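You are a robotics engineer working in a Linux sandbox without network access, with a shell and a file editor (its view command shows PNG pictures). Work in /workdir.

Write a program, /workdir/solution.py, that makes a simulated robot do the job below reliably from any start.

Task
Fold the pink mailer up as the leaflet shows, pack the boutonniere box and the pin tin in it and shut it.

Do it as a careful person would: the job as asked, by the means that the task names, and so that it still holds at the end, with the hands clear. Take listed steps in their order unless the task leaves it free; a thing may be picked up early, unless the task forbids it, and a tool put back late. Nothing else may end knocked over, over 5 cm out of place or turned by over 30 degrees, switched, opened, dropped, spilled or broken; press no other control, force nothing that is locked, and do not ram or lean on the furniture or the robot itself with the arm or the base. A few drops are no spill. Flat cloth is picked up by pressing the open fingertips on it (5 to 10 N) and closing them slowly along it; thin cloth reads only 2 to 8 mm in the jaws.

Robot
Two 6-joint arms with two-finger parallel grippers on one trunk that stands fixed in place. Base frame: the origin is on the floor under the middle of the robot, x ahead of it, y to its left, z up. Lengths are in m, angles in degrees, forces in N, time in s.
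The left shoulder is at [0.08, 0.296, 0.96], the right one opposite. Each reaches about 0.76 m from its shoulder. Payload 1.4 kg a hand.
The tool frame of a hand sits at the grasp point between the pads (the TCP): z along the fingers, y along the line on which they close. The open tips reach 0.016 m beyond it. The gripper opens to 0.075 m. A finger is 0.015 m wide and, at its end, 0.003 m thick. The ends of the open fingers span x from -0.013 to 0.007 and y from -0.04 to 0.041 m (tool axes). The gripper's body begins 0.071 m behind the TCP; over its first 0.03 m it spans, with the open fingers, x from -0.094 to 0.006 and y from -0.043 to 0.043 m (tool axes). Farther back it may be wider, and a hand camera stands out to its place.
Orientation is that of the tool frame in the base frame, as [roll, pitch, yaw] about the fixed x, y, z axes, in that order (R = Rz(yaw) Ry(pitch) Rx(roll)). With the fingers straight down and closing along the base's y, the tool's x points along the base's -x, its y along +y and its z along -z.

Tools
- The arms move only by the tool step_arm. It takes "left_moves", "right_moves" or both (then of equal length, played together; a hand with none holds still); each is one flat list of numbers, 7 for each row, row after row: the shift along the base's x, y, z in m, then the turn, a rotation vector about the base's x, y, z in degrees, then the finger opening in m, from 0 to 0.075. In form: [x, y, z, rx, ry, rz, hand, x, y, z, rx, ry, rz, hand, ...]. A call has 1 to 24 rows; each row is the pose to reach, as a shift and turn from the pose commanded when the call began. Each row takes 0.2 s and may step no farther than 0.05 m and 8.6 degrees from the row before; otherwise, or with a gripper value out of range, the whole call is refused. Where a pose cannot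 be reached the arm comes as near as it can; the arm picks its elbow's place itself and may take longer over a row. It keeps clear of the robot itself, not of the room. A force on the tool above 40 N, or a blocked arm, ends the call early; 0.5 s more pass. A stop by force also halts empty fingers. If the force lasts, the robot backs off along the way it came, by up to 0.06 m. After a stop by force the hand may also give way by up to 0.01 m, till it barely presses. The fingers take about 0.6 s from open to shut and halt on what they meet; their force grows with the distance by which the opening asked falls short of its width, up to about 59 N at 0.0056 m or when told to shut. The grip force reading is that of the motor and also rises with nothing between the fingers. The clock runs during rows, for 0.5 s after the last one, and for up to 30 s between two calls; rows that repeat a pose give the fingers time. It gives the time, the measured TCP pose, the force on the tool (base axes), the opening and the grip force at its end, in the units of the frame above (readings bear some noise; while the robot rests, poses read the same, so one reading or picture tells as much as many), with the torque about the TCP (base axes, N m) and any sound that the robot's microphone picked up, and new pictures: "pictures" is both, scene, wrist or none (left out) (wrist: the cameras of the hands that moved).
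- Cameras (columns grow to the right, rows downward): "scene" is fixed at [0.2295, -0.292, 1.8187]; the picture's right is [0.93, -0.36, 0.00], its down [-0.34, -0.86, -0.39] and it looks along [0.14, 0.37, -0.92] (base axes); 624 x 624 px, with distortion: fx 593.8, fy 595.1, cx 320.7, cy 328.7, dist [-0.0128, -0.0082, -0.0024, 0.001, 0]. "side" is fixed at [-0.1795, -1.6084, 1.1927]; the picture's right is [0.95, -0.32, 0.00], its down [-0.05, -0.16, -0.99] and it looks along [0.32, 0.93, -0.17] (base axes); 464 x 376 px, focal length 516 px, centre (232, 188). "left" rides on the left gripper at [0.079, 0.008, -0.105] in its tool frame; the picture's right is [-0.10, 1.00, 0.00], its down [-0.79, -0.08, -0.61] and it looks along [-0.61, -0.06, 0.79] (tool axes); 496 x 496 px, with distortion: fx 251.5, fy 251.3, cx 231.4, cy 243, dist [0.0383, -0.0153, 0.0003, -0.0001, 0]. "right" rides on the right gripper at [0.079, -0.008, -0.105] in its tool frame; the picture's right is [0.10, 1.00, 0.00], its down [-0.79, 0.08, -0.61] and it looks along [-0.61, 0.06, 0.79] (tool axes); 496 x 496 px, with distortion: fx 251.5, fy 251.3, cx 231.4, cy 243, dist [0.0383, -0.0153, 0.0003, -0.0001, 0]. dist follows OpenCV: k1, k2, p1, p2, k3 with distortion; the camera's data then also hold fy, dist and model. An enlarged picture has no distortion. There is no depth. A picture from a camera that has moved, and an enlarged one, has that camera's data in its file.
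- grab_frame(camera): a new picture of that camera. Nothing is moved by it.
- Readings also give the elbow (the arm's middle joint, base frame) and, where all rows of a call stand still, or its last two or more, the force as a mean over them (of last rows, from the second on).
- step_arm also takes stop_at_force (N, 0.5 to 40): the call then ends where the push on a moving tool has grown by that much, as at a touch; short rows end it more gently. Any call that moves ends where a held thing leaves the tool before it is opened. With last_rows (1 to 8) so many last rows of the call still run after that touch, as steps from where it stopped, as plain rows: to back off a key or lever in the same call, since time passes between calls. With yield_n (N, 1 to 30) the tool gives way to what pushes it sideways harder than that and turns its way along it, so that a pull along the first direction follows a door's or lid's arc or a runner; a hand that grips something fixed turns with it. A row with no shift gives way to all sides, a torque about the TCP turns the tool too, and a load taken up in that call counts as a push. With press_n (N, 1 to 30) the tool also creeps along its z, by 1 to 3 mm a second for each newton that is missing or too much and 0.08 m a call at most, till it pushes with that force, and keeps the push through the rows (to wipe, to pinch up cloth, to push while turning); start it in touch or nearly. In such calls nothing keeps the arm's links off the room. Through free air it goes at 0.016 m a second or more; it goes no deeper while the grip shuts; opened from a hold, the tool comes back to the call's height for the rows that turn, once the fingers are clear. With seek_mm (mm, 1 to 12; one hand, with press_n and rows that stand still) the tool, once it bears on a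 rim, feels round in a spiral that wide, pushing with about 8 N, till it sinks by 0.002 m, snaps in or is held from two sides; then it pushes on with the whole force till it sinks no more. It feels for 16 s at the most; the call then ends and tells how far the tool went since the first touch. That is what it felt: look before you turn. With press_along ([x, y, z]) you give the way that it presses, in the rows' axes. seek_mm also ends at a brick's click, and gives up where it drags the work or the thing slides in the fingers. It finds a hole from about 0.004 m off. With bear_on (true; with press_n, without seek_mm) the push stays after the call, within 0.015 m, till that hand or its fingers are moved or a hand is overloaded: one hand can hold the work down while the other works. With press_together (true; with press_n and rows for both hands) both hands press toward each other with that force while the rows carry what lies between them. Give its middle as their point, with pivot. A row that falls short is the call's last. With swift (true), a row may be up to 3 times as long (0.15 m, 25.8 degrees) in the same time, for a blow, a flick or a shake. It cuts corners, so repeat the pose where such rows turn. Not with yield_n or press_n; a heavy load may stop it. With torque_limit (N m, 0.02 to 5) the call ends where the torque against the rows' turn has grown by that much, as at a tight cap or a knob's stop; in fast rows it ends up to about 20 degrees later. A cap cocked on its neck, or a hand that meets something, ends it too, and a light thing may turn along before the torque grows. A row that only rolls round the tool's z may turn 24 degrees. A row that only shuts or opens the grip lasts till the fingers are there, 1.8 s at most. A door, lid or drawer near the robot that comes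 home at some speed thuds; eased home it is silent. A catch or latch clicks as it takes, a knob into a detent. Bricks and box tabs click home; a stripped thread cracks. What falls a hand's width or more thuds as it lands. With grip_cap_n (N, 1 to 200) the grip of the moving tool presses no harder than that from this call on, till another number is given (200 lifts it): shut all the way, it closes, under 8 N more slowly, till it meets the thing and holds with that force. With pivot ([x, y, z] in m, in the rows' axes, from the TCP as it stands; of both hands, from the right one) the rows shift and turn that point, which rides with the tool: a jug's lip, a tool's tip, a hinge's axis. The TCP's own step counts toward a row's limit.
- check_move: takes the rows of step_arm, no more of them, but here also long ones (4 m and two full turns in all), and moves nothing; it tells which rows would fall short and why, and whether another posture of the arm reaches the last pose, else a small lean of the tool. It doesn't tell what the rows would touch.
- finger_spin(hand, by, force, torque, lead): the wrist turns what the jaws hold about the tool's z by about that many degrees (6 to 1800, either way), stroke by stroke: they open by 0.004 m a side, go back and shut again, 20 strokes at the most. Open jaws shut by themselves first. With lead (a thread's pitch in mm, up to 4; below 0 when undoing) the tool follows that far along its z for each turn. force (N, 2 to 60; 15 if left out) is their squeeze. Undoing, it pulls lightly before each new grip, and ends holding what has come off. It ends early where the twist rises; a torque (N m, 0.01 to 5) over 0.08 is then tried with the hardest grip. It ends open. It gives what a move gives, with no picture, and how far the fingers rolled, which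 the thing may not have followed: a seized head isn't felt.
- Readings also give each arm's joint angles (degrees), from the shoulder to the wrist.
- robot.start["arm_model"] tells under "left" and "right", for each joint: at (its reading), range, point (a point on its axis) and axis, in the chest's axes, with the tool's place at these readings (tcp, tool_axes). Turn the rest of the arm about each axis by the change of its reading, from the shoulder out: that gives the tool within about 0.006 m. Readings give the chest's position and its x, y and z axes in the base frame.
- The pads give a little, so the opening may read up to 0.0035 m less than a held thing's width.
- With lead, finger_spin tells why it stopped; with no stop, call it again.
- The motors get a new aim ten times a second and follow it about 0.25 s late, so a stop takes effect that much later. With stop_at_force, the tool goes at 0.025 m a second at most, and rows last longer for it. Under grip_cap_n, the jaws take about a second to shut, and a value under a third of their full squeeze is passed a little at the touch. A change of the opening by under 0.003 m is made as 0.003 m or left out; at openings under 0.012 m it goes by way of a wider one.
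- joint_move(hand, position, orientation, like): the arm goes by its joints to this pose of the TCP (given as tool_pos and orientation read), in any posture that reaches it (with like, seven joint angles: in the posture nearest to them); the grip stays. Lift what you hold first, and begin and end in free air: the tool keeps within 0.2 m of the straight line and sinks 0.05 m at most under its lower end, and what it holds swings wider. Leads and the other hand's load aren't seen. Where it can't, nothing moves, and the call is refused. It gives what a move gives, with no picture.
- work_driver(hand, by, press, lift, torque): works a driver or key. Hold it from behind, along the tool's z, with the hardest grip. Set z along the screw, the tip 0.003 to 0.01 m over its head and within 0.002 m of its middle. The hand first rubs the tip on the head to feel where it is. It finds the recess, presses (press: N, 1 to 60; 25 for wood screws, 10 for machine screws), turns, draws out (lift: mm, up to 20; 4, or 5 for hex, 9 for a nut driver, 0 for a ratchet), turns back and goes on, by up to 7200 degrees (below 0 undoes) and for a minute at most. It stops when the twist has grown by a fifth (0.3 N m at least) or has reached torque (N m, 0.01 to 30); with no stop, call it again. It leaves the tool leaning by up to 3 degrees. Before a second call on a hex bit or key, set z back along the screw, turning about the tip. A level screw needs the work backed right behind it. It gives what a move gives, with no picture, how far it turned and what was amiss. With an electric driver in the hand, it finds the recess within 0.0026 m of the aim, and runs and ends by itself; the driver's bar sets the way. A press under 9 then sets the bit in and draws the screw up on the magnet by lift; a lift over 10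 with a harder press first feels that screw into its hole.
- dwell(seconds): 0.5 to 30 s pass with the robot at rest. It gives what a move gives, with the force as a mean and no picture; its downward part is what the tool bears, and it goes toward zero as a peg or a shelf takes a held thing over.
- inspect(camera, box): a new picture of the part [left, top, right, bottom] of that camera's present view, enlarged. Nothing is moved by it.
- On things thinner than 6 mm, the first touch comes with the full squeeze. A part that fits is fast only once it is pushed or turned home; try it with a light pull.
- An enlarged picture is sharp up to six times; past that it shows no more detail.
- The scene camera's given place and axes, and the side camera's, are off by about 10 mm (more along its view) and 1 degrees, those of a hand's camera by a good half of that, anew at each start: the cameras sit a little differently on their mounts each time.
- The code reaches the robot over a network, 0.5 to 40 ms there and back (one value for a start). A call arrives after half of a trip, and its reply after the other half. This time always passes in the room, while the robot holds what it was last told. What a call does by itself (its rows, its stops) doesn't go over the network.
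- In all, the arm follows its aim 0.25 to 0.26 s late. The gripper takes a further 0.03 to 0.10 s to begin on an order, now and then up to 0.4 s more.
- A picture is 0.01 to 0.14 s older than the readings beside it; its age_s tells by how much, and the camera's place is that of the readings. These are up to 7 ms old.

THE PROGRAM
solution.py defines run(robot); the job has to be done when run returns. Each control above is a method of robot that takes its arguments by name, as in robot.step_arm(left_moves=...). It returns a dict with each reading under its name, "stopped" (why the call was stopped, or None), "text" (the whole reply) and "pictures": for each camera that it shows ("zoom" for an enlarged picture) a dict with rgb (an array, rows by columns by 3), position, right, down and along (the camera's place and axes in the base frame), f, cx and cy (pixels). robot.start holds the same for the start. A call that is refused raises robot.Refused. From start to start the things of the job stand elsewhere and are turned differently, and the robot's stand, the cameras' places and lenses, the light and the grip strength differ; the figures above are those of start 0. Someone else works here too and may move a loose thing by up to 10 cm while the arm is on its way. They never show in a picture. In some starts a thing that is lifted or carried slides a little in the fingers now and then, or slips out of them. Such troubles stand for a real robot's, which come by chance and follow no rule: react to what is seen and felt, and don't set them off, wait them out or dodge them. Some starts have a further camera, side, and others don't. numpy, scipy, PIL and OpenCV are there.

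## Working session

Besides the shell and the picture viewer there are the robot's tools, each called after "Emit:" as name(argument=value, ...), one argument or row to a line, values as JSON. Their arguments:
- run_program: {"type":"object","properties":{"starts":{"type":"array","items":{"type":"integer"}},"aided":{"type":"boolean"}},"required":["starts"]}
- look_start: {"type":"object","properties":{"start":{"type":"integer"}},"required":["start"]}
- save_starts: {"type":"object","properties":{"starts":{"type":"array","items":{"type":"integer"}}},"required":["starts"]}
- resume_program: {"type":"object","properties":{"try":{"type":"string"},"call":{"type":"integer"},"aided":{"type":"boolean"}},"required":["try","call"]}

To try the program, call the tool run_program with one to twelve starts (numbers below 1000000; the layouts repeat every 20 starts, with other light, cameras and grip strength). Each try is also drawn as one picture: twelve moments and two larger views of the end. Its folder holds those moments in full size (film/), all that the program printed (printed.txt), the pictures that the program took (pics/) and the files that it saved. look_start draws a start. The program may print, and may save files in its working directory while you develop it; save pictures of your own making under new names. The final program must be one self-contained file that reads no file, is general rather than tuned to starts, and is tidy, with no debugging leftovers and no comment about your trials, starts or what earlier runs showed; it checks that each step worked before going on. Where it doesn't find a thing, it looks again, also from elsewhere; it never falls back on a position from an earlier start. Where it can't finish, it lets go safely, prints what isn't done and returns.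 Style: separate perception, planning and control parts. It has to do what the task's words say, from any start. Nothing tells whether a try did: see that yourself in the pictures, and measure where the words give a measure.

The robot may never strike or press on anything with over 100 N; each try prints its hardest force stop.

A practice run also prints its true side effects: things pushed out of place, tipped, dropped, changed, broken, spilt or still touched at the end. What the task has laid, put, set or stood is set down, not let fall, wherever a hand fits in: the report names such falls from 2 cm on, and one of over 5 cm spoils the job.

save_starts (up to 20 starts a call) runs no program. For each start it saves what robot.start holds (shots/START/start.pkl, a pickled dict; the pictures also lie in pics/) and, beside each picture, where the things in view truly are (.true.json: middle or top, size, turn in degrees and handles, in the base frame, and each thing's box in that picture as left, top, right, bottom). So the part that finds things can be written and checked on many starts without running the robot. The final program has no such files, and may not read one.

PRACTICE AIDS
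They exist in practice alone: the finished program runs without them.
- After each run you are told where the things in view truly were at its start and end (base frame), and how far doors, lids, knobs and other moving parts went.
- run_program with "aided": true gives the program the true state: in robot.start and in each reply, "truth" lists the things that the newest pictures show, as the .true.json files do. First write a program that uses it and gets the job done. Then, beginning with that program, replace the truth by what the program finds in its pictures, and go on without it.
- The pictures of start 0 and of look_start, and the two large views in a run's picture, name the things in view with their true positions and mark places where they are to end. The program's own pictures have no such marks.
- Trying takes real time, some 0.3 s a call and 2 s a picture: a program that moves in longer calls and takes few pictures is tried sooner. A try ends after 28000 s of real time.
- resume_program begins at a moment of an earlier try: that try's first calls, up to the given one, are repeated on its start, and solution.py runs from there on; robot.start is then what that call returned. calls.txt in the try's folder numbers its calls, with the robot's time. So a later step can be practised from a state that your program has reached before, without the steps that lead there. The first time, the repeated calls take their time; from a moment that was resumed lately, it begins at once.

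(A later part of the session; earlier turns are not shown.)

```bash
cd /workdir; cat src/c_plan.py
```

```text
from b_percept import *

# ======================================================================================
# Planning
# ======================================================================================

WORLD = vec(0, 0, 0)
RAISED = 12.0  # the least angle of a flap under which a finger fits
LID_PLACE = 370.0  # how far out the mailer lies while its lid is raised


class Aim(NamedTuple):
    """Where the fingertips are to be, in the frame of the mailer unless another is named.
    finger picks the pad on that side of the tool's y, or with 0 the point between the two;
    jaws is the opening to ask for where it is to fall short of the width."""
    tip: np.ndarray
    axes: np.ndarray
    width: float = 0.0
    finger: int = 0
    force: tuple = (0, 0, 0)
    jaws: float = None

    def plus(self, *shift):
        return self._replace(tip=self.tip + shift)

    def back(self, distance):
        return self._replace(tip=self.tip - self.axes[:, 2] * distance)

    def level(self, z):
        return self._replace(tip=vec(*self.tip[:2], z))

    def pushing(self, force):
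        return self._replace(force=tuple(force))

    def opened(self, width):
        return self._replace(width=width, jaws=None)

    def riding(self, panel, before, after):
        """This aim, fixed to a panel while the hinges go from some angles to others."""
        (R0, t0), (R1, t1) = panel_frame(before, panel), panel_frame(after, panel)
        return self._replace(tip=R1 @ R0.T @ (self.tip - t0) + t1, axes=R1 @ R0.T @ self.axes)

    def tool(self, frame):
        """The TCP and the tool's axes in the base frame."""
        R = rz(frame[2]) @ self.axes
        return to_world(frame, self.tip) - R @ [0, self.finger * self.width / 2, TIP], R

    def hand(self, frame):
        p, R = self.tool(frame)
        return p + (hand_points(self.width) + TIP * UP) @ R.T


def sin(a):
    return np.sin(np.radians(a))


def cos(a):
    return np.cos(np.radians(a))


def standoff(axes, normal):
    """From a face to the middle of a fingertip whose corner touches it."""
    return normal * (6 * abs(axes[:, 0] @ normal) + 2 * abs(axes[:, 1] @ normal))


def near_finger(axes):
    """Which finger is nearer to the robot when the jaws close along X."""
    return -int(np.sign(axes[0, 1]))


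def side_of(flap):
    return LEFT if flap[0] == "l" else RIGHT


# ---- Fingertip paths. Pads stick to card, so each path follows the arc of what it touches.


def prise_path(flap, hand, back):
    """One fingertip stands inside a flat flap's hinge, the other pinches the flap's cut edge,
    and the hand rolls about the first. Gives the path over the roll, and the span pinched."""
    if flap == "F":
        stand, out, axes, span = (-51.5, 45 * SIDE[hand]), vec(-1, 0, 0), jaws_along(hand, 10), 69.5
    else:
        s = SIDE[side_of(flap)]
        stand, span = ((187, 63.5 * s), 69.3) if flap[1] == "W" else ((0, 153.5 * s), 68.7)
        out, axes = vec(0, s, 0), jaws_across(hand, back)
    finger = -int(np.sign(axes[:, 1] @ out))

    def path(roll):
        return Aim(vec(*stand, CARD + 6 * abs(axes[2, 0])), rotation(np.cross(out, UP) * roll) @ axes, OPEN, finger)
    return path, span


def scoop_path(flap, angle, back):
    """The lower finger goes under a raised side flap and lifts it between the closing jaws."""
    hand = side_of(flap)
    s, axes = SIDE[hand], jaws_across(hand, back, 50)
    edge = vec(187, 132.8 * s, 0) if flap[1] == "W" else vec(0, 222.2 * s, 0)
    depth = np.clip((on_panel({flap: angle}, flap, edge)[2] - 8) / sin(40), 6, 24)

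    def path(u):
        now = angle + (40 - angle) * u
        tip = on_panel({flap: now}, flap, edge) - depth * vec(0, s * cos(40), sin(40))
        return Aim(tip, axes, 30 - 26 * u, s)
    return path


def scoop_entry(flap, angle, back):
    return scoop_path(flap, angle, back)(0).plus(0, 28 * SIDE[side_of(flap)], 25)


def lift_path(held, wing, angles):
    """The hand that holds a wing swings the lid about the back wall's hinge."""
    before = angles | {wing: 40}

    def path(a):
        return held.riding(wing, before, {"B": a, wing: np.interp(a, [25, 45, 70], [40, 56, 32])})
    return path


def behind_lid(hand, wall):
    """A shut finger behind a lid that leans at an angle, round the back wall's hinge: the path,
    the place beside the lid from which it comes in, and the angle at which it starts. That is
    low, so that the hand's body passes under the raised wing."""
    radius, start = 102 if wall < 40 else 85, min(wall - 9, 20) if wall < 70 else wall - 40

    def path(a):
        return Aim(vec(56.4 + radius * cos(a) + 7 * sin(a), 64 * SIDE[hand], radius * sin(a) - 3 * cos(a)),
                   jaws_across(hand, 9, np.interp(a, [11, 17, 45], [62, 66, 55])))
    return path, path(start).plus(0, 111 * SIDE[hand], 0), start


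def front_path(hand, angle):
    """The nearer finger under the front wall's edge, then on its face, round its hinge."""
    axes, y = jaws_along(hand, 28, 28), 52 * SIDE[hand]
    depth = min((on_panel({"F": angle}, "F", [-121, y, 0])[2] - 10) / -axes[2, 2], 20)

    def path(a):
        if a < 62:
            tip = on_panel({"F": a}, "F", [-121, y, 0]) + axes[:, 2] * depth
        else:
            tip = on_panel({"F": a}, "F", [-121 + depth * cos(28), y + axes[1, 2] * depth, 0])
        return Aim(tip, axes, np.interp(a, [30, 70], [36, 22]), near_finger(axes))
    return path


EAR_POSTURES = {
    "F": ([-22, 10, 60, 120, 160], [(38, 38, -35), (28, 40, -35), (18, 40, -42), (14, 42, -42), (4, 42, -42)]),
    "B": ([-18, 30, 90, 120, 160], [(-3, 50, 50), (4, 52, 27), (8, 60, 0), (20, 63, 0), (33, 66, 0)]),
}


def ear_path(hand, wall, angles):
    """A shut finger on an ear's outer face; the postures (yaw, lean out, roll) clear the walls."""
    ear, s, (stages, postures) = hand[0] + wall + "E", SIDE[hand], EAR_POSTURES[wall]

    def path(a):
        now = {ear: a, wall: np.interp(a, [0, 40, 90, 150], [angles[wall], 87, 87, 80])}
        yaw, out, roll = (np.interp(a, stages, column) * s for column in zip(*postures))
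        axes = rz(yaw) @ rx(-out) @ rz(-roll) @ DOWN
        tip = on_panel(now, ear, [76.4 if wall == "B" else -76.4, 129 * s, 0])
        return Aim(tip + standoff(axes, outside(now, ear)), axes)
    return path


def wall_path(hand, stages):
    """The inboard finger on the inner wall's outer face. Each stage: the angles of outer wall, top
    and inner wall, the finger's distance from the last hinge, the hand's lean out and back and,
    if the jaws are open, how far the outboard finger stays off the outer wall."""
    s, names = SIDE[hand], [hand[0] + k for k in "OTI"]

    def path(u):
        stage = blend(stages, u)
        folds, (radius, out, back, *slack) = stage[:3], stage[3:]
        now, axes = dict(zip(names, folds)), jaws_across(hand, back, out)
        slant, depth = max(0, 100 - out - sum(folds)), 62 - radius
        tip = on_panel(now, names[2], [-12, s * (222.2 - depth * cos(slant)), -depth * sin(slant)])
        tip = tip + standoff(axes, outside(now, names[2]))
        normal = outside(now, names[0])
        gap = (on_panel(now, names[0], [0, 100 * s, 0]) - tip) @ normal / (s * axes[:, 1] @ normal)
        return Aim(vec(*tip[:2], max(tip[2], 8)), axes, min(OPEN, gap + slack[0]) if slack else 0, -s)
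    return path


def raise_stages(inner):
    """The finger lifts the edge, then slides in along the face, so that the lowest hinge yields."""
    return [(0, 0, inner, 49, 50, 0), (8, 3, inner + 13, 44, 50, 4), (14, 6, inner + 17, 30, 50, 8),
            (40, 8, inner + 14, 27, 50, 14), (65, 8, inner + 12, 27, 50, 20), (88, 8, inner + 12, 27, 48, 24)]


def crease_stages(outer, top, inner):
    """The finger bears close to the top, so that the top's hinge yields rather than the inner
    wall's, and ends lying across the ridge. The way back leads to where the wall springs."""
    j = inner + 6
    return [(outer - 8, top, inner, 7, 50, 15), (outer, top, inner, 7, 50, 15),
            ((outer + 90) / 2, top + 5, j, 7, 50, 18), (90, top + 10, j, 8, 50, 22),
            (90, max(40, top + 15), j, 10, 52, 22), (90, max(60, top + 20), j, 12, 57, 22),
            (90, 76, 29, 14, 64, 22), (90, 86, 19, 15, 64, 22), (90, 70, j - 4, 15, 60, 22),
            (75, 60, j - 4, 15, 54, 18), (60, 55, inner, 15, 50, 15), (45, 50, inner, 15, 50, 15),
            (35, 45, inner, 15, 50, 15)]


def roll_stages(outer, top, inner):
    """The inboard finger curls the wall over till the outboard one is past the ridge. That one
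    then draws the outer wall up and keeps it there while the inner wall goes down."""
    curl = max(2, (104 - top - inner) / 2)
    t, i = top + curl, inner + curl
    lean = np.interp(t + i, [104, 124], [105, 96])
    drawn = [(a, t + k, i + k, 43 + k, lean - a, 27 + 2 * k, 0) for k, a in enumerate(np.linspace(outer + 14, 88, 3))]
    rolled = [(90, t + (84 - t) * u, i + (80 - i) * u, 46 + 3 * u, 14 - 7 * u, 31 - u, 0) for u in (0.3, 0.6, 0.9)]
    return [(outer - 8, top, inner, 40, lean - 8 - outer, 22, 20), (outer, top, inner, 40, lean - 8 - outer, 22, 20),
            (outer + 7, t, i, 42, lean - 7 - outer, 24, 14), *drawn, *rolled,
            (90, 80, 86, 49, 7, 30, 5), (90, 76, 96, 49, 4, 30, 1)]


def unwing_path(hand, angles):
    """A shut finger pushes a wing that stands in the side wall's way back past flat."""
    wing = hand[0] + "W"

    def path(u):
        now = {"B": angles["B"], "L": angles["L"] - 22 * u, wing: angles[wing] + (-20 - angles[wing]) * u}
        return Aim(on_panel(now, wing, [187, 122 * SIDE[hand], 2 * CARD]), jaws_along(hand, 55, 20))
    return path


def tuck_hook(hand, wall, lid):
    """The jaws stand wide astride the tuck, with the far finger behind it."""
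    axes = jaws_along(hand, 38, 12)
    return Aim(on_panel({"B": wall, "L": lid}, "K", [276, 50 * SIDE[hand], 0]), axes, 50, -near_finger(axes))


def wing_path(hand, angles):
    """The nearer finger folds a wing of the upright lid; the other then comes behind the lid."""
    wing, axes = hand[0] + "W", jaws_along(hand, 58, -2)

    def path(a):
        give = np.interp(a, [0, 20, 60, 100, 130, 160], [0, 10, 7, 0, -2, 0])
        now = {"B": angles["B"], "L": angles["L"] + give, wing: a}
        tip = on_panel(now, wing, [186, 117.3 * SIDE[hand], 0]) + standoff(axes, outside(now, wing))
        behind = on_panel(now, "L", [186, 0, 0])[0] + np.interp(a, [90, 125, 145], [25, 10, 0])
        return Aim(tip, axes, np.clip(behind - tip[0], 10, OPEN), near_finger(axes))
    return path


def tuck_grip(hand, lid, tuck):
    """Both pads flat on the tuck."""
    tip = on_panel({"B": 90, "L": lid, "K": tuck}, "K", [265.8, 25 * SIDE[hand], CARD / 2])
    return Aim(tip, ry(-lid - tuck) @ jaws_along(hand, 45))


def shut_path(hand, lid, tuck):
    """The nearer finger folds the tuck past square while the other comes behind the lid; pinched
    so, the lid swings down and the tuck passes inside the front wall. Each stage: the angles
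    of lid and tuck, the rear finger's gap, and the pushes of the two fingers."""
    def least(floor, more):
        return max(floor, lid + more)

    stages = [(lid, tuck, 22, 0, 0), (lid + 7, tuck + 8, 18, 1.5, 0), (least(12, 8), max(78, tuck + 14), 14, 3, 0),
              (least(11, 7), max(92, tuck + 20), 9, 3.5, 0), (least(9, 5), 108, 4, 3.5, 0),
              (least(9, 5), 126, 0, 3.5, 3), (least(25, 8), 126, 0, 3.5, 8), (least(40, 10), 126, 0, 3.5, 8),
              (52, 124, 0, 3.5, 8), (62, 120, 0, 3.5, 8), (70, 114, 0, 3.5, 8)]

    def path(u):
        swing, fold, gap, front, rear = blend(stages, u)
        now = {"B": 90.5, "L": swing, "K": fold}
        tip = on_panel(now, "K", [269.8, -5 * SIDE[hand], 0])
        span = on_panel(now, "L", [203.8, 0, -gap]) - tip
        back = np.clip(np.degrees(np.arctan2(span[2], span[0])), -8, 46)
        axes, normal = jaws_along(hand, 45, back), outside(now, "L")
        width = min(OPEN, span @ normal / (vec(cos(back), 0, sin(back)) @ normal))
        return Aim(tip + 4.2 * vec(-sin(back), 0, cos(back)), axes, width, near_finger(axes),
                   tuple(-outside(now, "K") * front - normal * rear))
    return path


def lid_home_path(hand, width):
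    """The rear finger takes the lid on down while the other swings clear of the front wall."""
    def path(a):
        now = {"B": 90.5, "L": a}
        axes, normal = jaws_along(hand, 45, np.interp(a, [70, 78], [46, 4])), outside(now, "L")
        return Aim(on_panel(now, "L", [203.8, -5 * SIDE[hand], 0]) + normal * 3, axes,
                   np.interp(a, [70, 78], [width, 54]), -near_finger(axes), tuple(-normal * 5))
    return path


# ---- Room for the hands, and where things are to lie


def thing_points(thing, pose):
    rim = thing.rim()[0]
    return to_world(pose, np.vstack([rim, rim + thing.height * UP]))


def grasp(thing, place, yaw, back):
    return Aim(vec(*place[:2], thing.hold), rz(yaw) @ jaws_across(thing.packer, back), OPEN)


def raised(pose, angles):
    """The points of the card that stand up from the table, or None."""
    points = card_points(pose, angles)
    points = points[points[:, 2] > TABLE + 35]
    return points if len(points) else None


def near_pose(pose, goal, shift, turn):
    return norm((pose - goal)[:2]) < shift and abs(pose[2] - goal[2]) < turn


def glide(start, goal, count):
    """Poses on the straight way from one to another."""
    return [start + (goal - start) * u for u in np.linspace(0, 1, count)]


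class Slide(NamedTuple):
    """How the flat blank is brought before the robot: the flap that serves as its handle, the
    hand that prises it, the leans back for prising and for holding, and where it is slid to."""
    flap: str
    priser: str
    prise_back: float
    hold_back: float
    goal: np.ndarray


class Planner:
    """Chooses postures and places from the arms' reach and the map of the table."""

    def __init__(self, belief, room):
        self.belief, self.chains, self.room = belief, belief.chains, room
        self.home = vec(425, np.clip(room.right + 255, -10, 45), 0)

    def margin(self, hand, aim, frame, obstacles=None):
        """The least room in mm that a pose leaves."""
        q, p, R = self.belief.command(hand, *aim.tool(frame), rounds=1)
        points = np.vstack([aim.hand(frame), self.chains[hand].housing(q)])
        trunk = norm(np.c_[points[:, 0] - 150, np.abs(points[:, 2] - 850) - 22].clip(0), 1).min()
        rooms = [self.chains[hand].slack(p, R, q), trunk - 26, self.room.clearance(points).min()]
        if obstacles is not None:
            rooms.append(norm(points[:, None] - obstacles[None], 2).min() - 12)
        return min(rooms)

    def farthest(self, start, goal, angles):
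        """The goal, drawn back toward the robot till the card clears the leaflet all the way."""
        def room(pose):
            points = np.vstack([on_panel(angles, k, corner_points(k)) for k in ("K", "lW", "rW")])
            return self.room.clearance(to_world(pose, points)).min()

        goal, need = goal.copy(), min(8, room(start) - 2)
        while goal[0] > 275 and min(map(room, glide(start, goal, 8)[1:])) < need:
            goal[0] -= 5
        return goal

    def best_back(self, hand, aims, backs, liked, obstacles=None):
        """Of the leans back, the one that leaves most room; aims gives (aim, frame) pairs for one."""
        rooms = [min(self.margin(hand, aim, frame, obstacles) for aim, frame in aims(back)) for back in backs]
        return max((min(room, 30) - abs(back - liked) / 6, back) for room, back in zip(rooms, backs))

    def prise(self, flap, pose, angles):
        """Room, lean back and hand for prising a flap."""
        def aims(back):
            return [(prise_path(flap, hand, back)[0](roll), pose) for roll in (-3, 16, 34)]

        choices = []
        for hand in SIDE:
            room, back = self.best_back(hand, aims, (-10, 0, 10, 20, 30, 38), 12, raised(pose, angles))
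            choices.append((room - 3 * (hand != side_of(flap)), back, hand))
        return max(choices)

    def lift(self, wing, pose):
        """The lean back for holding a wing, and the angle to which the wrist can then lift the lid."""
        def merit(back):
            scoop = scoop_path(wing, 20, back)
            path = lift_path(scoop(1), wing, {})
            room = min(self.margin(hand, aim, pose) for aim in (scoop(0), scoop_entry(wing, 20, back)))
            top = next((a - 5 for a in range(50, 86, 5) if self.margin(hand, path(a), pose) < 6), 85)
            return top + 5 * min(room - 6, 0), back, max(top, 55)

        hand = side_of(wing)
        return max(map(merit, (-8, -4, 0, 4, 8)))[1:]

    def slides(self, pose, goal, angles, flaps):
        """The ways to slide the mailer by one of some flaps, each with the room it leaves, best first."""
        def aims(back):
            path = scoop_path(flap, 20, back)
            return [(aim, place) for aim in (scoop_entry(flap, 20, back), path(1)) for place in (pose, goal)]

        choices = []
        for flap in flaps:
            room, prise_back, priser = self.prise(flap, pose, angles)
            hold_room, hold_back = self.best_back(side_of(flap), aims, (-8, 0, 8, 16), 4)
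            room = min(room, hold_room) if angles.get(flap, 0) < RAISED else hold_room
            choices.append((room, Slide(flap, priser, prise_back, hold_back, goal)))
        return sorted(choices, key=lambda choice: -choice[0])

    def lid_room(self, hand, pose):
        """The room that a hand has behind the lid, where the blank lies flat and further out."""
        swings = (behind_lid(hand, 24), pose), (behind_lid(hand, 58), vec(LID_PLACE, *self.home[1:]))
        return min(self.margin(hand, aim, frame) for (path, beside, start), frame in swings
                   for aim in (beside, path(start)))

    def arrange(self, pose, angles, places):
        """The hand that is to lift the lid, how to bring the flat blank before the robot (None if it
        lies there), and the places to which things must first be moved. Only the lifter's wing
        may be bent up. The right hand is the second choice, as the box needs that side."""
        goal = self.farthest(pose, vec(LID_PLACE, *self.home[1:]), {})
        placed, plans = near_pose(pose, goal, 22, 5), []
        goal = pose if placed else goal
        for lifter in [hand for hand in SIDE if angles[hand[0] + "W"] > RAISED] or SIDE:
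            lid_room = self.lid_room(lifter, goal)
            for room, slide in self.slides(pose, goal, angles, [lifter[0] + "W", *(() if placed else ("lI", "rI"))]):
                area = self.work_area(pose, slide, lifter)
                spots = {thing: next(self.parking(thing, area), None)
                         for thing, place in places.items() if not self.may_stay(thing, place, area)}
                moves = {thing: spot for thing, spot in spots.items() if spot is not None}
                merit = min(room, lid_room + 14, 14) - 25 * len(spots) + 23 * len(moves) + 2 * SIDE[lifter]
                plans.append((merit, lifter, None if placed else slide, moves))
        return max(plans, key=lambda plan: plan[0])[1:]

    def work_area(self, pose, slide, lifter):
        """Signed distance from all that the blank and the fingers sweep close above the table."""
        swept = np.zeros(self.room.bare.shape, np.uint8)
        way = glide(pose, slide.goal, 12)
        for place in way + glide(slide.goal, self.home, 6):
            for name in NAMES:
                if place[0] <= max(pose[0], slide.goal[0]) or "L" not in lineage(name):
                    self.room.paint(swept, to_world(place, corner_points(name)))
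        wing, holder = lifter[0] + "W", OTHER[lifter]
        aims = [(scoop_path(slide.flap, 20, slide.hold_back)(1), place) for place in way]
        aims += [(prise_path(slide.flap, slide.priser, slide.prise_back)[0](0), pose),
                 (prise_path(wing, lifter, 30)[0](0), slide.goal),
                 (prise_path(holder[0] + "I", holder, 12)[0](0), slide.goal)]
        for flap, back, place in (slide.flap, slide.hold_back, pose), (wing, 0, slide.goal):
            aims += [(scoop_path(flap, 20, back)(0).plus(0, y * SIDE[side_of(flap)], 0), place) for y in (0, 28)]
        for wall, place in (24, slide.goal), (58, vec(LID_PLACE, *self.home[1:])):
            path, beside, start = behind_lid(lifter, wall)
            aims += [(beside, place), (path(start), place)]
        for hand, s in SIDE.items():
            folding = [wall_path(hand, raise_stages(16))(0).plus(0, 20 * s, 0), front_path(hand, 18)(18).plus(-18, 0, 0),
                       ear_path(hand, "F", {"F": 80})(-20), ear_path(hand, "B", {"B": 90})(-20).plus(4, 45 * s, 0)]
            aims += [(aim, self.home) for aim in folding]
        for aim, frame in aims:
            points = aim.hand(frame)
            self.room.paint(swept, points[points[:, 2] < max(TABLE + 31, points[:, 2].min() + 1)])
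        return self.room.distances(swept == 0)

    def grasps(self, thing, pose, backs, obstacles=None):
        """Grasps of a thing, best first: room, yaw and lean back."""
        hand, found = thing.packer, []
        for yaw in range(-100, 101, 20) if thing.round else [wrap(pose[2], 180) + k for k in (-180, 0, 180)]:
            for back in backs if abs(yaw) < 150 else []:
                aim = grasp(thing, pose, yaw, back)
                room = min(self.margin(hand, aim.plus(0, 0, up), WORLD, obstacles) for up in (0, 70))
                found.append((min(room, 35) - abs(yaw) / 30 - abs(back - 20) / 30, yaw, back))
        return sorted(found, reverse=True)

    def can_hook(self, thing, pose):
        far = norm(pose[:2] - self.chains[thing.packer].points[1, :2]) > 525
        return far and self.margin(thing.packer, self.hook(thing, pose)[0].plus(0, 0, 40), WORLD) > 0

    def hook(self, thing, pose):
        """Fingertips behind a thing, and where they draw it to."""
        away = np.r_[pose[:2] - self.chains[thing.packer].points[1, :2], 0]
        yaw = np.degrees(np.arctan2(away[1], away[0]))
        yaw += 0 if thing.round else wrap(pose[2] - yaw, 90)
        depth = to_local((*pose[:2], yaw), thing_points(thing, pose))[:, 0].max()
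        hook = Aim(vec(*pose[:2], 11) + rz(yaw)[:, 0] * (depth + 30), rz(yaw) @ jaws_across(thing.packer, 40), 32)
        return hook, hook.plus(*away * -75 / norm(away))

    def standing_card(self):
        angles = dict.fromkeys(HINGES, 90) | dict.fromkeys(("L", "K", "lW", "rW"), 0)
        return card_points(self.home, angles)

    def may_stay(self, thing, pose, area):
        """Whether a thing lies out of the way and can be packed from there."""
        return (self.room.read(area, thing_points(thing, pose)).min() > 6
                and self.grasps(thing, pose, [35], self.standing_card())[0][0] > 4)

    def parking(self, thing, area):
        """Places for a thing beside the mailer, from the handiest on."""
        s, support = SIDE[thing.packer], self.room.distances(self.room.bare)
        spots = np.array([(x, self.home[1] + s * y, yaw) for x in range(300, 661, 12) for y in range(165, 400, 12)
                          for yaw in ([0] if thing.round else (0, 30, -30))], float)
        costs = norm(spots - [550, self.home[1] + s * 235, 0], 1)
        for i, spot in enumerate(spots):
            rim = to_world(spot, thing.rim()[0][::3])
            room = min(self.room.read(area, rim).min() - 4, self.room.read(support, rim).min())
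            costs[i] += 8 * max(0, 14 - room) if room > 0 else np.inf
        for i in np.argsort(costs)[:60]:
            if costs[i] < np.inf and self.grasps(thing, spots[i], [35], self.standing_card())[0][0] > 15:
                yield spots[i]
```

```bash
cd /workdir; cat src/d_control.py
```

```text
from c_plan import *

# ======================================================================================
# Control
# ======================================================================================


class Blocked(Mishap):
    """An arm was stopped by force or could not go where it was sent."""


def between(a, b, step, turn):
    """Rows from one (TCP, axes, opening) to another, none longer than step and turn."""
    spin = rotvec(b[1] @ a[1].T)
    count = int(max(norm(b[0] - a[0]) / step, norm(spin) / turn)) + 1
    return [(a[0] + (b[0] - a[0]) * u, rotation(spin * u) @ a[1], a[2] + (b[2] - a[2]) * u)
            for u in np.arange(1, count + 1) / count]


def apart(a, b):
    return norm(a[0] - b[0]) + norm(rotvec(a[1] @ b[1].T))


class Arms:
    """Moves the true fingertips, by way of the belief about how the arms misread them."""

    def __init__(self, robot, belief):
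        self.robot, self.belief, self.reply, self.heard = robot, belief, robot.start, ""
        self.sent = {hand: (*read_arm(self.reply, hand)[1:], min(OPEN, self.width(hand))) for hand in SIDE}
        self.trail = {hand: [self.sent[hand]] for hand in SIDE}

    # ---- readings

    def width(self, hand):
        return self.reply[hand + "_width"] * 1000

    def upward_force(self, hand):
        return self.reply[hand + "_wrist_force"][2]

    def tip(self, hand, finger=0, frame=None):
        p, R = self.belief.true_tool(hand, *read_arm(self.reply, hand))
        return to_local(self.belief.pose if frame is None else frame, p + R @ [0, finger * self.width(hand) / 2, TIP])

    def here(self, hand):
        """The present pose as an aim."""
        R = self.belief.true_tool(hand, *read_arm(self.reply, hand))[1]
        return Aim(self.tip(hand), rz(-self.belief.pose[2]) @ R, self.sent[hand][2])

    # ---- rows

    def row_for(self, hand, aim, frame=None):
        """What to command so that the fingers truly get there and push with the aim's force."""
        frame = self.belief.pose if frame is None else frame
        chain = self.belief.chains[hand]
        q, p, R = self.belief.command(hand, *aim.tool(frame), read_arm(self.reply, hand)[0])
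        if any(aim.force):
            pad = p + R @ [0, aim.finger * aim.width / 2, TIP]
            p, R = chain.shifted(q, chain.give(q, pad, rz(frame[2]) @ aim.force), p, R)
        return p, rotation(rotvec(R)), aim.width if aim.jaws is None else aim.jaws

    def _numbers(self, hand, rows):
        p0, R0, _ = self.sent[hand]
        return [float(x) for p, R, width in rows
                for x in (*(p - p0) / 1000, *rotvec(R @ R0.T), np.clip(width, 0, OPEN) / 1000)]

    def _record(self, hand, rows):
        """Keep the way that a hand came, with its loops cut out."""
        trail = self.trail[hand]
        for row in rows:
            again = [i for i, old in enumerate(trail) if norm(old[0] - row[0]) < 3 and apart(old, row) < 4]
            trail[again[0] if again else len(trail):] = [row]

    def _call(self, rows, options):
        """One call of the robot. Returns how many of its rows were played, and what ended it early."""
        moves = {hand + "_moves": self._numbers(hand, part) for hand, part in rows.items()}
        self.reply = self.robot.step_arm(**moves, **options)
        self.heard += self.reply.get("heard") or ""
        early = re.search(r"(?:stopped in|can:) row (\d+)", self.reply["text"])
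        count = len(next(iter(rows.values())))
        count = min(count, int(early.group(1))) if early else count
        for hand, part in rows.items():
            self._record(hand, part[:count])
            self.sent[hand] = part[count - 1]
        for hand in SIDE if self.reply["stopped"] else rows if early else ():
            self.resync(hand)
        return count, str(self.reply["stopped"] or ("short" if early else ""))

    def play(self, ways, step=40.0, turn=8.0, picture=False, **options):
        """Play each hand's rows together. A row that falls short is left out. A stop also takes
        the push off a hand that holds still, so that is put back."""
        still = {hand: self.sent[hand] for hand in SIDE if hand not in ways}
        rows = {hand: [row for a, b in zip([self.sent[hand], *way], way) for row in between(a, b, step, turn)]
                for hand, way in ways.items()}
        count = max(map(len, rows.values()))
        rows = {hand: part + part[-1:] * (count - len(part)) for hand, part in rows.items()}
        done, mishaps = 0, 0
        while done < count:
            shot = {"pictures": "wrist"} if picture and done + 24 >= count else {}
            played, why = self._call({hand: part[done:done + 24] for hand, part in rows.items()}, options | shot)
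            done += played
            if not why:
                continue
            mishaps += 1
            for hand, row in still.items() if self.reply["stopped"] else ():
                self._call({hand: between(self.sent[hand], row, 15, 5)}, {})
            off = max(apart(self.sent[hand], part[done - 1]) for hand, part in rows.items())
            if "force" in why or "block" in why or mishaps > 6 or off > 60:
                raise Blocked(why)
            if done < count or "left the tool" in why:
                done = min(done, count - 1)
                leads = {hand: between(self.sent[hand], part[done], 45, 8) for hand, part in rows.items()}
                lead = max(map(len, leads.values()))
                rows = {hand: leads[hand] + [part[done]] * (lead - len(leads[hand])) + part[done + 1:]
                        for hand, part in rows.items()}
                done, count = 0, lead + count - done - 1

    def can_reach(self, hand, aim, height, frame):
        rows = self.way_over(hand, aim, height, frame)
        try:
            return "fall short" not in self.robot.check_move(**{hand + "_moves": self._numbers(hand, rows)})["text"]
        except self.robot.Refused:
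            return False

    # ---- motions

    def resync(self, hand):
        """Count further moves from where the arm has got to, which takes out its lag."""
        self.sent[hand] = (*read_arm(self.reply, hand)[1:], self.sent[hand][2])

    def move(self, hand, aims, frame=None, **options):
        self.play({hand: [self.row_for(hand, aim, frame) for aim in aims]}, **options)

    def wait(self, seconds):
        self.reply = self.robot.dwell(seconds=seconds)
        self.heard += self.reply.get("heard") or ""

    def jaws(self, hand, width, cap=200):
        """Open or shut the jaws and wait till they stand. Returns the opening."""
        row = (*self.sent[hand][:2], width)
        self.play({hand: [row] * 4}, grip_cap_n=cap)
        for _ in range(4):
            before = self.width(hand)
            if abs(before - width) < 1:
                break
            self.play({hand: [row]})
            if abs(self.width(hand) - before) < 0.25:
                break
        return self.width(hand)

    def settle(self, hand, aim, frame=None):
        """Bring the tip to rest on an aim in free air."""
        self.move(hand, [aim], frame, step=8)
        for _ in range(3):
            if np.abs(aim.tip - self.tip(hand, aim.finger, frame)).max() < 0.8:
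                break
            self.resync(hand)
            self.move(hand, [aim], frame, step=8)
        if norm(aim.tip - self.tip(hand, aim.finger, frame)) > 8:
            raise Blocked("something is in the way")

    def aloft(self, hand, aim, height, frame=None):
        """The row for a place above an aim, turned toward an easy posture as far as the wrist needs."""
        p, R, width = self.row_for(hand, aim.level(max(height, aim.tip[2])), frame)
        spin = rotvec(jaws_along(hand, 20, 25) @ R.T)
        turned = (rotation(spin * u) @ R for u in np.linspace(0, 1, 8))
        return p, next((axes for axes in turned if self.belief.chains[hand].slack(p, axes) > 6), R), width

    def way_over(self, hand, aim, height, frame=None):
        """Rows that reach an aim from above, crossing no lower than height. A wide turn goes the
        way round that the joints allow."""
        now, chain = self.here(hand), self.belief.chains[hand]
        first = self.aloft(hand, now, height) if now.tip[2] < height - 5 else self.sent[hand]
        last, middle = self.aloft(hand, aim, height, frame), []
        if norm(rotvec(last[1] @ first[1].T)) > 110:
            halfway = (chain.inverse(*first[:2])[0] + chain.inverse(*last[:2])[0]) / 2
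            middle = [((first[0] + last[0]) / 2, chain.forward(halfway)[1], last[2])]
        return [first, *middle, last, self.row_for(hand, aim, frame)]

    def over(self, hand, aim, height=150.0, frame=None):
        self.play({hand: self.way_over(hand, aim, height, frame)})
        self.resync(hand)

    def touch(self, hand, aim):
        """Feel down for the surface that is expected at an aim; returns the aim on it."""
        self.settle(hand, aim.plus(0, 0, 9))
        self.move(hand, [aim.plus(0, 0, 5)], step=4)
        free = self.upward_force(hand)
        for drop in np.arange(2.5, -10, -1.5):
            self.move(hand, [aim.plus(0, 0, drop)])
            if self.upward_force(hand) > min(free, 2) + 4.5:
                break
        return aim.level(np.clip(self.tip(hand, aim.finger)[2], aim.tip[2] - 5, aim.tip[2] + 4) - 0.5)

    def follow(self, hand, path, stations, most=32.0, gain=0.85, lead=(0, 0, 0)):
        """Step along a path against the card, leading the soft arm by what it lags."""
        lead = vec(*lead)
        for station in stations:
            aim = path(station)
            self.move(hand, [aim.plus(*lead)], step=8, turn=5)
            lead = lead + gain * (aim.tip - self.tip(hand, aim.finger))
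            lead *= min(1, most / (norm(lead) + 1e-9))
        return lead

    def ease_back(self, hand, path, stations, lead):
        """Go back along a path with the card as it springs, letting the lead run out."""
        fading = np.linspace(0.85, -0.4, len(stations)).clip(0)
        self.move(hand, [path(u).plus(*lead * k) for u, k in zip(stations, fading)], step=12)

    def retreat(self, hand):
        """After a mishap, go back the way that the hand came."""
        way = self.trail[hand][::-1]
        for start in range(0, len(way), 8):
            try:
                self.play({hand: way[start:start + 8]}, step=15, grip_cap_n=200)
            except Blocked:
                continue
        self.resync(hand)
        self.trail[hand] = [self.sent[hand]]
```

```bash
cd /workdir; sed -n 1,400p src/b_percept.py
```

```text
from a_models import *

# ======================================================================================
# Perception
# ======================================================================================


def read_arm(reply, hand):
    """Joint angles, TCP and tool axes as the motors report them."""
    roll, pitch, yaw = reply[hand + "_orientation"]
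    return (np.array(reply[hand + "_joint angles"])[Chain.MOVING],
            np.array(reply[hand + "_tool_pos"]) * 1000, rz(yaw) @ ry(pitch) @ rx(roll))


def sample(image, uv):
    uv = np.asarray(uv, np.float32)
    grid = uv if uv.ndim == 3 else uv[:, None]
    values = cv2.remap(image, grid[..., 0], grid[..., 1], cv2.INTER_LINEAR)
    return values if uv.ndim == 3 else values[:, 0]


class View:
    """One picture with its lens, its colour classes and the readings beside it."""

    def __init__(self, camera, picture, reply):
        self.hand = camera if camera in SIDE else None
        self.arm = read_arm(reply, camera) if self.hand else None
        self.width = reply[camera + "_width"] * 1000 if self.hand else None
        self.given = (np.array(picture["position"]) * 1000,
                      rotation(rotvec(np.array([picture[k] for k in ("right", "down", "along")], float).T)))
        self.position, self.axes = self.given
        self.focal = vec(picture["f"], picture.get("fy", picture["f"]))
        self.centre = vec(picture["cx"], picture["cy"])
        self.distortion = picture.get("dist", [0] * 5)
        self.size = vec(*picture["rgb"].shape[1::-1])
        self.rgb = cv2.GaussianBlur(picture["rgb"].astype(np.float32), (0, 0), 0.7)
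        r, g, b = cv2.split(self.rgb)
        total = r + g + b + 30
        self.magenta = r + b - 2 * g
        self.pink = np.clip((self.magenta / total - 0.035) / 0.08, 0, 1)
        self.wood = np.clip(((g - b) / total - 0.035) / 0.04, 0, 1) * (1 - self.pink)
        known = self.pink + self.wood > 0.7
        self.light = total / (np.median(total[known]) if known.any() else total.mean())
        plain = np.clip(1 - 1.5 * (self.pink + self.wood), 0, 1)
        self.robot = plain * np.clip((0.72 - self.light) / 0.1, 0, 1) if self.hand else plain
        table = self.wood > 0.7 if (self.wood > 0.7).any() else total > 0
        self.blue = (b + 10) / (np.median(b[table]) + 10)
        self.bare = self.wood * ((g - b) / total > 0.62 * np.median(((g - b) / total)[table]))
        self.warm = np.clip(1 + ((r - g) / total - np.median(((r - g) / total)[table])) / 0.08, -0.3, 1.1)
        self.white = np.clip((self.blue - 1.25) / 0.35, 0, 1) * (1 - self.pink)

    def carried(self, reply):
        """This view's lens at the place to which the hand has since carried it."""
        view = copy(self)
        if self.hand:
            view.arm = read_arm(reply, self.hand)
            turn = view.arm[2] @ self.arm[2].T
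            view.given = view.arm[1] + turn @ (self.given[0] - self.arm[1]), turn @ self.given[1]
        return view

    def local(self, points):
        return (np.atleast_2d(points) - self.position) @ self.axes

    def project(self, points):
        """Pixels of points; those behind the camera or far off its axis land outside."""
        d = self.local(points)
        x, y = (d[:, :2] / np.maximum(d[:, 2:], 1e-3)).clip(-2, 2).T
        k1, k2, p1, p2, k3 = self.distortion
        r = np.minimum(x * x + y * y, 3)
        gain = 1 + r * (k1 + r * (k2 + r * k3))
        bent = np.c_[x * gain + 2 * p1 * x * y + p2 * (r + 2 * x * x),
                     y * gain + p1 * (r + 2 * y * y) + 2 * p2 * x * y]
        return self.centre + self.focal * bent

    def holds(self, uv, border=3):
        return ((uv > border) & (uv < self.size - 1 - border)).all(-1)

    def pull(self, points, normals):
        """How each point's pixel moves along its normal per mm of the point's motion."""
        d = self.local(points)
        n = normals * self.focal / d[:, 2:]
        return np.c_[n, -(n * d[:, :2]).sum(1) / d[:, 2]] @ self.axes.T

    def from_above(self, image, xs, ys, z=TABLE):
        """An image resampled on a level grid; rows follow x and columns y."""
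        grid = np.stack(np.broadcast_arrays(xs[:, None], ys[None], z), -1)
        return sample(image, self.project(grid.reshape(-1, 3)).reshape(len(xs), len(ys), 2))

    def cast(self, points, z=TABLE):
        """Where the rays through points meet a level plane."""
        rays = points - self.position
        return (self.position + rays * ((z - self.position[2]) / rays[:, 2:]))[:, :2]


class Outline:
    """Sample points on the card's cut edges and folds, and which of them a camera sees."""

    SPACING = 4.5

    def __init__(self):
        rows, self.bounds = [], []
        for index, (name, (parent, _, _, corners)) in enumerate(PANELS.items()):
            a = np.array(corners, float)
            b = np.roll(a, -1, 0)
            out = (b - a)[:, ::-1] * [1, -1] / norm(b - a, 1)[:, None]
            out *= np.sign(((a - a.mean(0)) * out).sum(1))[:, None]
            self.bounds.append((out, (a * out).sum(1)))
            children = [k for k in HINGES if PANELS[k][0] == name]
            for p, q, n in zip(a, b, out):
                fold = parent is not None and self._along(name, p, q)
                if any(self._along(k, p, q) for k in children):
                    continue
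                count = int((norm(q - p) - 3) / self.SPACING)
                for u in (np.arange(count) + 1) / (count + 1):
                    point = p + (q - p) * u
                    if not self._irregular(name, point):
                        rows.append((*point, CARD / 2, *n, 0, index, fold))
        rows = np.array(rows, float)
        self.points, self.out = rows[:, :3], rows[:, 3:6]
        self.panel, self.fold = rows[:, 6].astype(int), rows[:, 7] > 0
        self.parent = np.array([NAMES.index(PANELS[k][0] or "base") for k in NAMES])[self.panel]
        self.moved_by = np.array([[h in lineage(k) for h in HINGES] for k in NAMES])

    @staticmethod
    def _along(hinge, p, q):
        return all(abs((c - PIVOT[hinge][:2]) @ PANELS[hinge][2]) < 0.1 for c in (p, q))

    @staticmethod
    def _irregular(name, point):
        """The thumb notch and the tabs, which the convex outlines leave out."""
        x, y = np.abs(point)
        return (name == "F" and x > 120 and y < 14) or (name[-1] == "I" and y > 222 and 17 < x < 43)

    def _hits(self, frames, eye, points, skip, margin):
        """For each ray from the eye through a point: the nearest panel hit, as a part of the way."""
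        nearest = np.full(len(points), np.inf)
        for index, ((R, t), (normals, offsets)) in enumerate(zip(frames, self.bounds)):
            start, rays = (eye - t) @ R, (points - eye) @ R
            for z in (0.0, CARD):
                part = (z - start[2]) / np.where(np.abs(rays[:, 2]) < 1e-6, 1e-6, rays[:, 2])
                flat = start[:2] + part[:, None] * rays[:, :2]
                inside = (flat @ normals.T < offsets + margin).all(1) & (part > 0)
                inside &= (skip != index).all(0)
                nearest = np.where(inside, np.minimum(nearest, part), nearest)
        return nearest

    def edges(self, frames, view, panels=None):
        """Where the picture should step from pink to not pink: points, pixels, the way of the
        step, the width of the cut edge beyond it in pixels, and each point's panel."""
        pick = np.ones(len(self.panel), bool) if panels is None else np.isin(self.panel, panels)
        panel, parent, fold = self.panel[pick], self.parent[pick], self.fold[pick]
        Rs, ts = (np.array(part) for part in zip(*frames))
        mid = np.einsum("nij,nj->ni", Rs[panel], self.points[pick]) + ts[panel]
        out, up = np.einsum("nij,nj->ni", Rs[panel], self.out[pick]), Rs[panel, :, 2]
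        to_eye = view.position - mid
        distance = norm(to_eye, 1)
        scale = view.focal[0] / distance
        across = np.cross(np.cross(out, up), to_eye)
        across /= norm(across, 1)[:, None] + 1e-9
        face, cut = (up * to_eye).sum(1), (out * to_eye).sum(1)
        across *= np.sign((across * out).sum(1) + 1e-9)[:, None]
        band = CARD * np.abs((across * up).sum(1)) * scale * (cut > 0) * ~fold
        face_seen = np.abs((across * out).sum(1)) * scale > 0.06
        half = np.sign(face)[:, None] * up * CARD / 2
        rounds = fold & (face * (Rs[parent, :, 2] * to_eye).sum(1) < 0)

        near = np.where(fold[:, None], mid + across * CARD / 2, mid + half)
        far = mid - half
        skip = np.array([panel, np.where(fold, parent, panel)])
        hidden = self._hits(frames, view.position, near, skip, 1.5) < 1 - 5 / distance
        beyond = np.where((band > 0)[:, None], far, near) + across * (1.5 / scale)[:, None]
        backed = self._hits(frames, view.position, beyond, skip, 0.0)
        hidden |= backed < 1 - 5 / distance
        backed = np.isfinite(backed)
        first = ~hidden & face_seen & (~fold | rounds) & ((band > 1.2) | ~backed)
        second = ~hidden & (band > 1.8) & backed

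        points = np.vstack([near[first], far[second]])
        ways = np.vstack([across[first], -across[second]])
        along = np.cross(out, up)
        uv = view.project(points)
        tangent = view.project(points + np.vstack([along[first], along[second]])) - uv
        normals = tangent[:, ::-1] * [1, -1] / (norm(tangent, 1)[:, None] + 1e-9)
        normals *= np.sign(((view.project(points + ways) - uv) * normals).sum(1))[:, None]
        keep = view.holds(uv) & (view.local(points)[:, 2] > 40)
        keep &= norm(tangent, 1) > 0.25 * np.r_[scale[first], scale[second]]
        found = points, uv, normals, np.r_[band[first], band[second]], np.r_[panel[first], panel[second]]
        return [part[keep] for part in found]


def find_steps(view, uv, normals, band, reach):
    """Search along each normal for a step from pink; gives offsets and whether one was found."""
    offsets = np.arange(-np.ceil(reach.max()) - 3, np.ceil(reach.max()) + 3.1, 0.5)
    line = uv[:, None] + normals[:, None] * offsets[None, :, None]
    pink, magenta = sample(view.pink, line), sample(view.magenta, line)
    offsets, line = offsets[6:-6], line[:, 6:-6]
    inner = (pink[:, :-12] + pink[:, 2:-10] + pink[:, 4:-8]) / 3
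    outer = np.minimum(pink[:, 8:-4], pink[:, 10:-2])
    slope = (magenta[:, 5:-7] - magenta[:, 7:-5]) / (np.abs(magenta[:, 2:-10]) + 12)
    past = line + normals[:, None] * (band[:, None, None] + 4)
    valid = (inner > 0.6) & (outer < 0.6) & (sample(view.robot, past) < 0.5) & view.holds(line)
    ratio = offsets[None] / reach[:, None]
    score = np.where(valid & (np.abs(ratio) <= 1), (inner - outer) * slope.clip(0, 0.8) * (1 - 0.5 * ratio ** 2), 0)
    best = score.argmax(1).clip(1, len(offsets) - 2)
    rows = np.arange(len(best))
    a, b, c = (slope[rows, best + i] for i in (-1, 0, 1))
    fine = np.where(2 * b > a + c, 0.25 * (c - a) / np.maximum(2 * b - a - c, 1e-6), 0).clip(-0.5, 0.5)
    return offsets[best] + fine, score[rows, best] > 0.06


def find_fingertip(view, uv, radius=20, zoom=4):
    """The top of the dark finger near a pixel, if it stands out from what is behind it."""
    u, v = np.round(uv).astype(int)
    patch = cv2.resize(view.light[v - radius:v + 2 * radius, u - radius:u + radius], None,
                       fx=zoom, fy=zoom, interpolation=cv2.INTER_CUBIC)
    dark, bright = np.percentile(patch[-10 * zoom:], 15), np.median(patch[:zoom * radius])
    labels = cv2.connectedComponents((patch < (dark + bright) / 2).astype(np.uint8))[1]
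    if bright < 1.4 * dark or not labels[-1].any():
        return None
    rows, columns = np.nonzero(labels == np.bincount(labels[-1][labels[-1] > 0]).argmax())
    if rows.min() == 0:
        return None
    column = columns[rows < rows.min() + 2 * zoom].mean()
    return vec(u - radius + (column + 0.5) / zoom - 0.5, v - radius + rows.min() / zoom - 0.5)


class Belief:
    """Iterated Kalman filter over the mailer's pose and hinges, the scene camera's pose and,
    for each arm, its camera mount, joint offsets, sag, footing and a local remainder."""

    POSE, HINGE, SCENE = slice(0, 3), slice(3, 19), slice(19, 25)
    ARM = {LEFT: 25, RIGHT: 55}
    LOCAL = vec(0.7, 0.7, 0.7, 0.18, 0.18, 0.18)

    def __init__(self, chains):
        self.chains, self.outline, self.faces = chains, Outline(), [face_points(k) for k in NAMES]
        arm = np.r_[[4] * 3, [0.6] * 3, [1.7] * 6, [0.3, 0.3, 0.3, 0.6, 0.6, 0.6], [3] * 3, [0.4] * 3, self.LOCAL]
        spread = np.r_[50, 50, 20, [0.05] * 16, [10] * 3, [0.8] * 3, arm, arm]
        self.x, self.P = np.zeros(len(spread)), np.diag(spread ** 2)
        self.seen_at = {hand: chain.rest for hand, chain in chains.items()}

    def clone(self):
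        twin = copy(self)
        twin.adopt(self)
        return twin

    def adopt(self, other):
        self.x, self.P, self.seen_at = other.x.copy(), other.P.copy(), dict(other.seen_at)

    # ---- what is believed

    @property
    def angles(self):
        return dict(zip(HINGES, self.x[self.HINGE]))

    @property
    def pose(self):
        return self.x[self.POSE].copy()

    def frames(self, x):
        angles, heading, origin = dict(zip(HINGES, x[self.HINGE])), rz(x[2]), vec(x[0], x[1], TABLE)
        return [(heading @ R, origin + heading @ t) for R, t in (panel_frame(angles, k) for k in NAMES)]

    def _parts(self, hand, x):
        return x[self.ARM[hand]:self.ARM[hand] + 30].reshape(5, 6)

    def _nearness(self, hand, q):
        return np.exp(-norm(q - self.seen_at[hand]) / 40)

    def true_tool(self, hand, q, p, R, x=None):
        """Where the tool really is when the motors read q, p and R."""
        chain = self.chains[hand]
        _, offsets, sag, footing, local = self._parts(hand, self.x if x is None else x)
        p, R = chain.shifted(q, offsets + sag * chain.weight(q), p, R)
        local = local * self._nearness(hand, q)
        lean = rotation(footing[3:])
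        p = chain.points[0] + lean @ (p - chain.points[0]) + footing[:3] + local[:3]
        return p, rotation(local[3:]) @ lean @ R

    def command(self, hand, goal, goal_axes, q=None, rounds=3):
        """What the motors must read for the tool to be truly at a pose: joint angles, TCP and axes."""
        p, R = goal, goal_axes
        for _ in range(rounds):
            q = self.chains[hand].inverse(p, R, q)[0]
            true, true_axes = self.true_tool(hand, q, p, R)
            p, R = p + goal - true, goal_axes @ true_axes.T @ R
        return q, p, R

    def place(self, view, x=None):
        """Give a view its believed pose; returns how that pose (shift, turn in rad) follows the state."""
        x = self.x if x is None else x
        position, axes = view.given
        G, radian = np.zeros((6, len(x))), np.pi / 180
        if view.hand is None:
            view.position, view.axes = position + x[self.SCENE][:3], rotation(x[self.SCENE][3:]) @ axes
            G[:, self.SCENE] = np.diag([1, 1, 1, radian, radian, radian])
            return G
        q, p, R = view.arm
        chain, mount = self.chains[view.hand], self._parts(view.hand, x)[0]
        tool, tool_axes = self.true_tool(view.hand, q, p, R, x)
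        view.position = tool + tool_axes @ (R.T @ (position - p) + mount[:3])
        view.axes = tool_axes @ rotation(mount[3:]) @ R.T @ axes

        def turns(about, spin):
            return np.vstack([np.cross(spin, view.position - about).T, spin.T]) * radian

        def shifts(ways):
            return np.vstack([ways, np.zeros((3, 3))])

        joints = turns(*chain.forward(q)[2:])
        G[:, self.ARM[view.hand]:self.ARM[view.hand] + 30] = np.hstack([
            shifts(tool_axes), turns(view.position, tool_axes.T), joints, joints * chain.weight(q),
            shifts(np.eye(3)), turns(chain.points[0], np.eye(3)), shifts(np.eye(3)), turns(tool, np.eye(3))])
        return G

    # ---- what the robot's own actions are expected to change

    def _reset(self, index, value, spread):
        self.P[index, :] = self.P[:, index] = 0
        self.x[index], self.P[index, index] = value, spread ** 2

    def expect(self, hinge, angle, spread):
        self._reset(3 + HINGES.index(hinge), angle, spread)

    def expect_pose(self, pose, shift, turn):
        for index, (value, spread) in enumerate(zip(pose, (shift, shift, turn))):
            self._reset(index, value, spread)

    def loosen(self, shift=0.0, turn=0.0, **hinges):
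        self.P[self.POSE, self.POSE] += np.diag([shift ** 2, shift ** 2, turn ** 2])
        for hinge, spread in hinges.items():
            index = 3 + HINGES.index(hinge)
            self.P[index, index] += spread ** 2

    def spread(self, hinge):
        index = 3 + HINGES.index(hinge)
        return np.sqrt(self.P[index, index])

    def _renew_local(self, view, loaded, keep):
        part = slice(self.ARM[view.hand] + 24, self.ARM[view.hand] + 30)
        self.x[part] *= keep
        self.P[part, :] *= keep
        self.P[:, part] *= keep
        self.P[part, part] += np.diag((self.LOCAL * (4 if loaded else 1)) ** 2) * (1 - keep ** 2)
        self.seen_at[view.hand] = view.arm[0]

    # ---- measurements

    def _model(self, view, x, panels=None):
        """The expected edges in a view and their Jacobian."""
        G, frames = self.place(view, x), self.frames(x)
        points, uv, normals, band, panel = self.outline.edges(frames, view, panels)
        pull = view.pull(points, normals)
        J = -np.hstack([pull, np.cross(points - view.position, pull)]) @ G
        J[:, :2] += pull[:, :2]
        J[:, 2] += np.radians(np.cross(points - [x[0], x[1], 0], pull)[:, 2])
        for i, (hinge, (R, t)) in enumerate(zip(HINGES, frames[1:])):
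            lever = np.cross(points - R @ PIVOT[hinge] - t, pull) @ (R @ AXIS[hinge])
            J[:, 3 + i] += np.radians(lever) * self.outline.moved_by[panel, i]
        return uv, normals, band, J, norm(pull, 1)

    def see(self, view, loaded=False, panels=None):
        """Fit the card's edges in a view. Returns the share of the expected edges that was
        found; a fit that finds too few is dropped."""
        if view.hand:
            self._renew_local(view, loaded, 0.0 if loaded else 0.9 * self._nearness(view.hand, view.arm[0]))
        information, x, P = np.linalg.inv(self.P), self.x.copy(), self.P
        share, widest = 0.0, None
        for step in range(8):
            uv, normals, band, J, scale = self._model(view, x, panels)
            if len(uv) < 12:
                share = 0.0
                break
            doubt = np.sqrt(np.einsum("ni,ij,nj->n", J, self.P, J)).clip(0, 20)
            reach = np.maximum(2.6 * doubt * 0.6 ** step, 2.5 + 0.6 * scale)
            widest = reach.max() / (2.5 + 0.6 * scale.max())
            offsets, found = find_steps(view, uv, normals, band, reach)
            noise, dx = np.hypot(0.35, 0.3 * scale), np.zeros(len(x))
            for tighten in (1, 0.6, 0.35, 0.2):
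                tolerance = np.maximum(reach * tighten * 0.6, 1.3 * noise)
                weight = found / (1 + ((offsets - J @ dx) / tolerance) ** 2) ** 2
                weight /= 8 * np.maximum(noise, tolerance / 3) ** 2
                P = np.linalg.inv(information + J.T @ (J * weight[:, None]))
                dx = P @ (J.T @ (weight * offsets) - information @ (x - self.x))
            x += dx
            good = found & (np.abs(offsets - J @ dx) < 2.5 * noise)
            free = sample(view.robot, uv + normals * (band[:, None] + 4)) < 0.5
            share = good.sum() / max((free | good).sum(), 20)
            if widest <= 1 and np.abs(J @ dx).max() < 1.5:
                break
        if share > 0.4:
            self.x, self.P = x, (P + P.T) / 2
        self.place(view)
        if loaded:
            self._renew_local(view, False, 0.0)
        return share

    def _support(self, views, x, names):
        """How strongly the views show the named panels where the state x puts them."""
        frames, panels, support = self.frames(x), [NAMES.index(k) for k in names], 0.0
```

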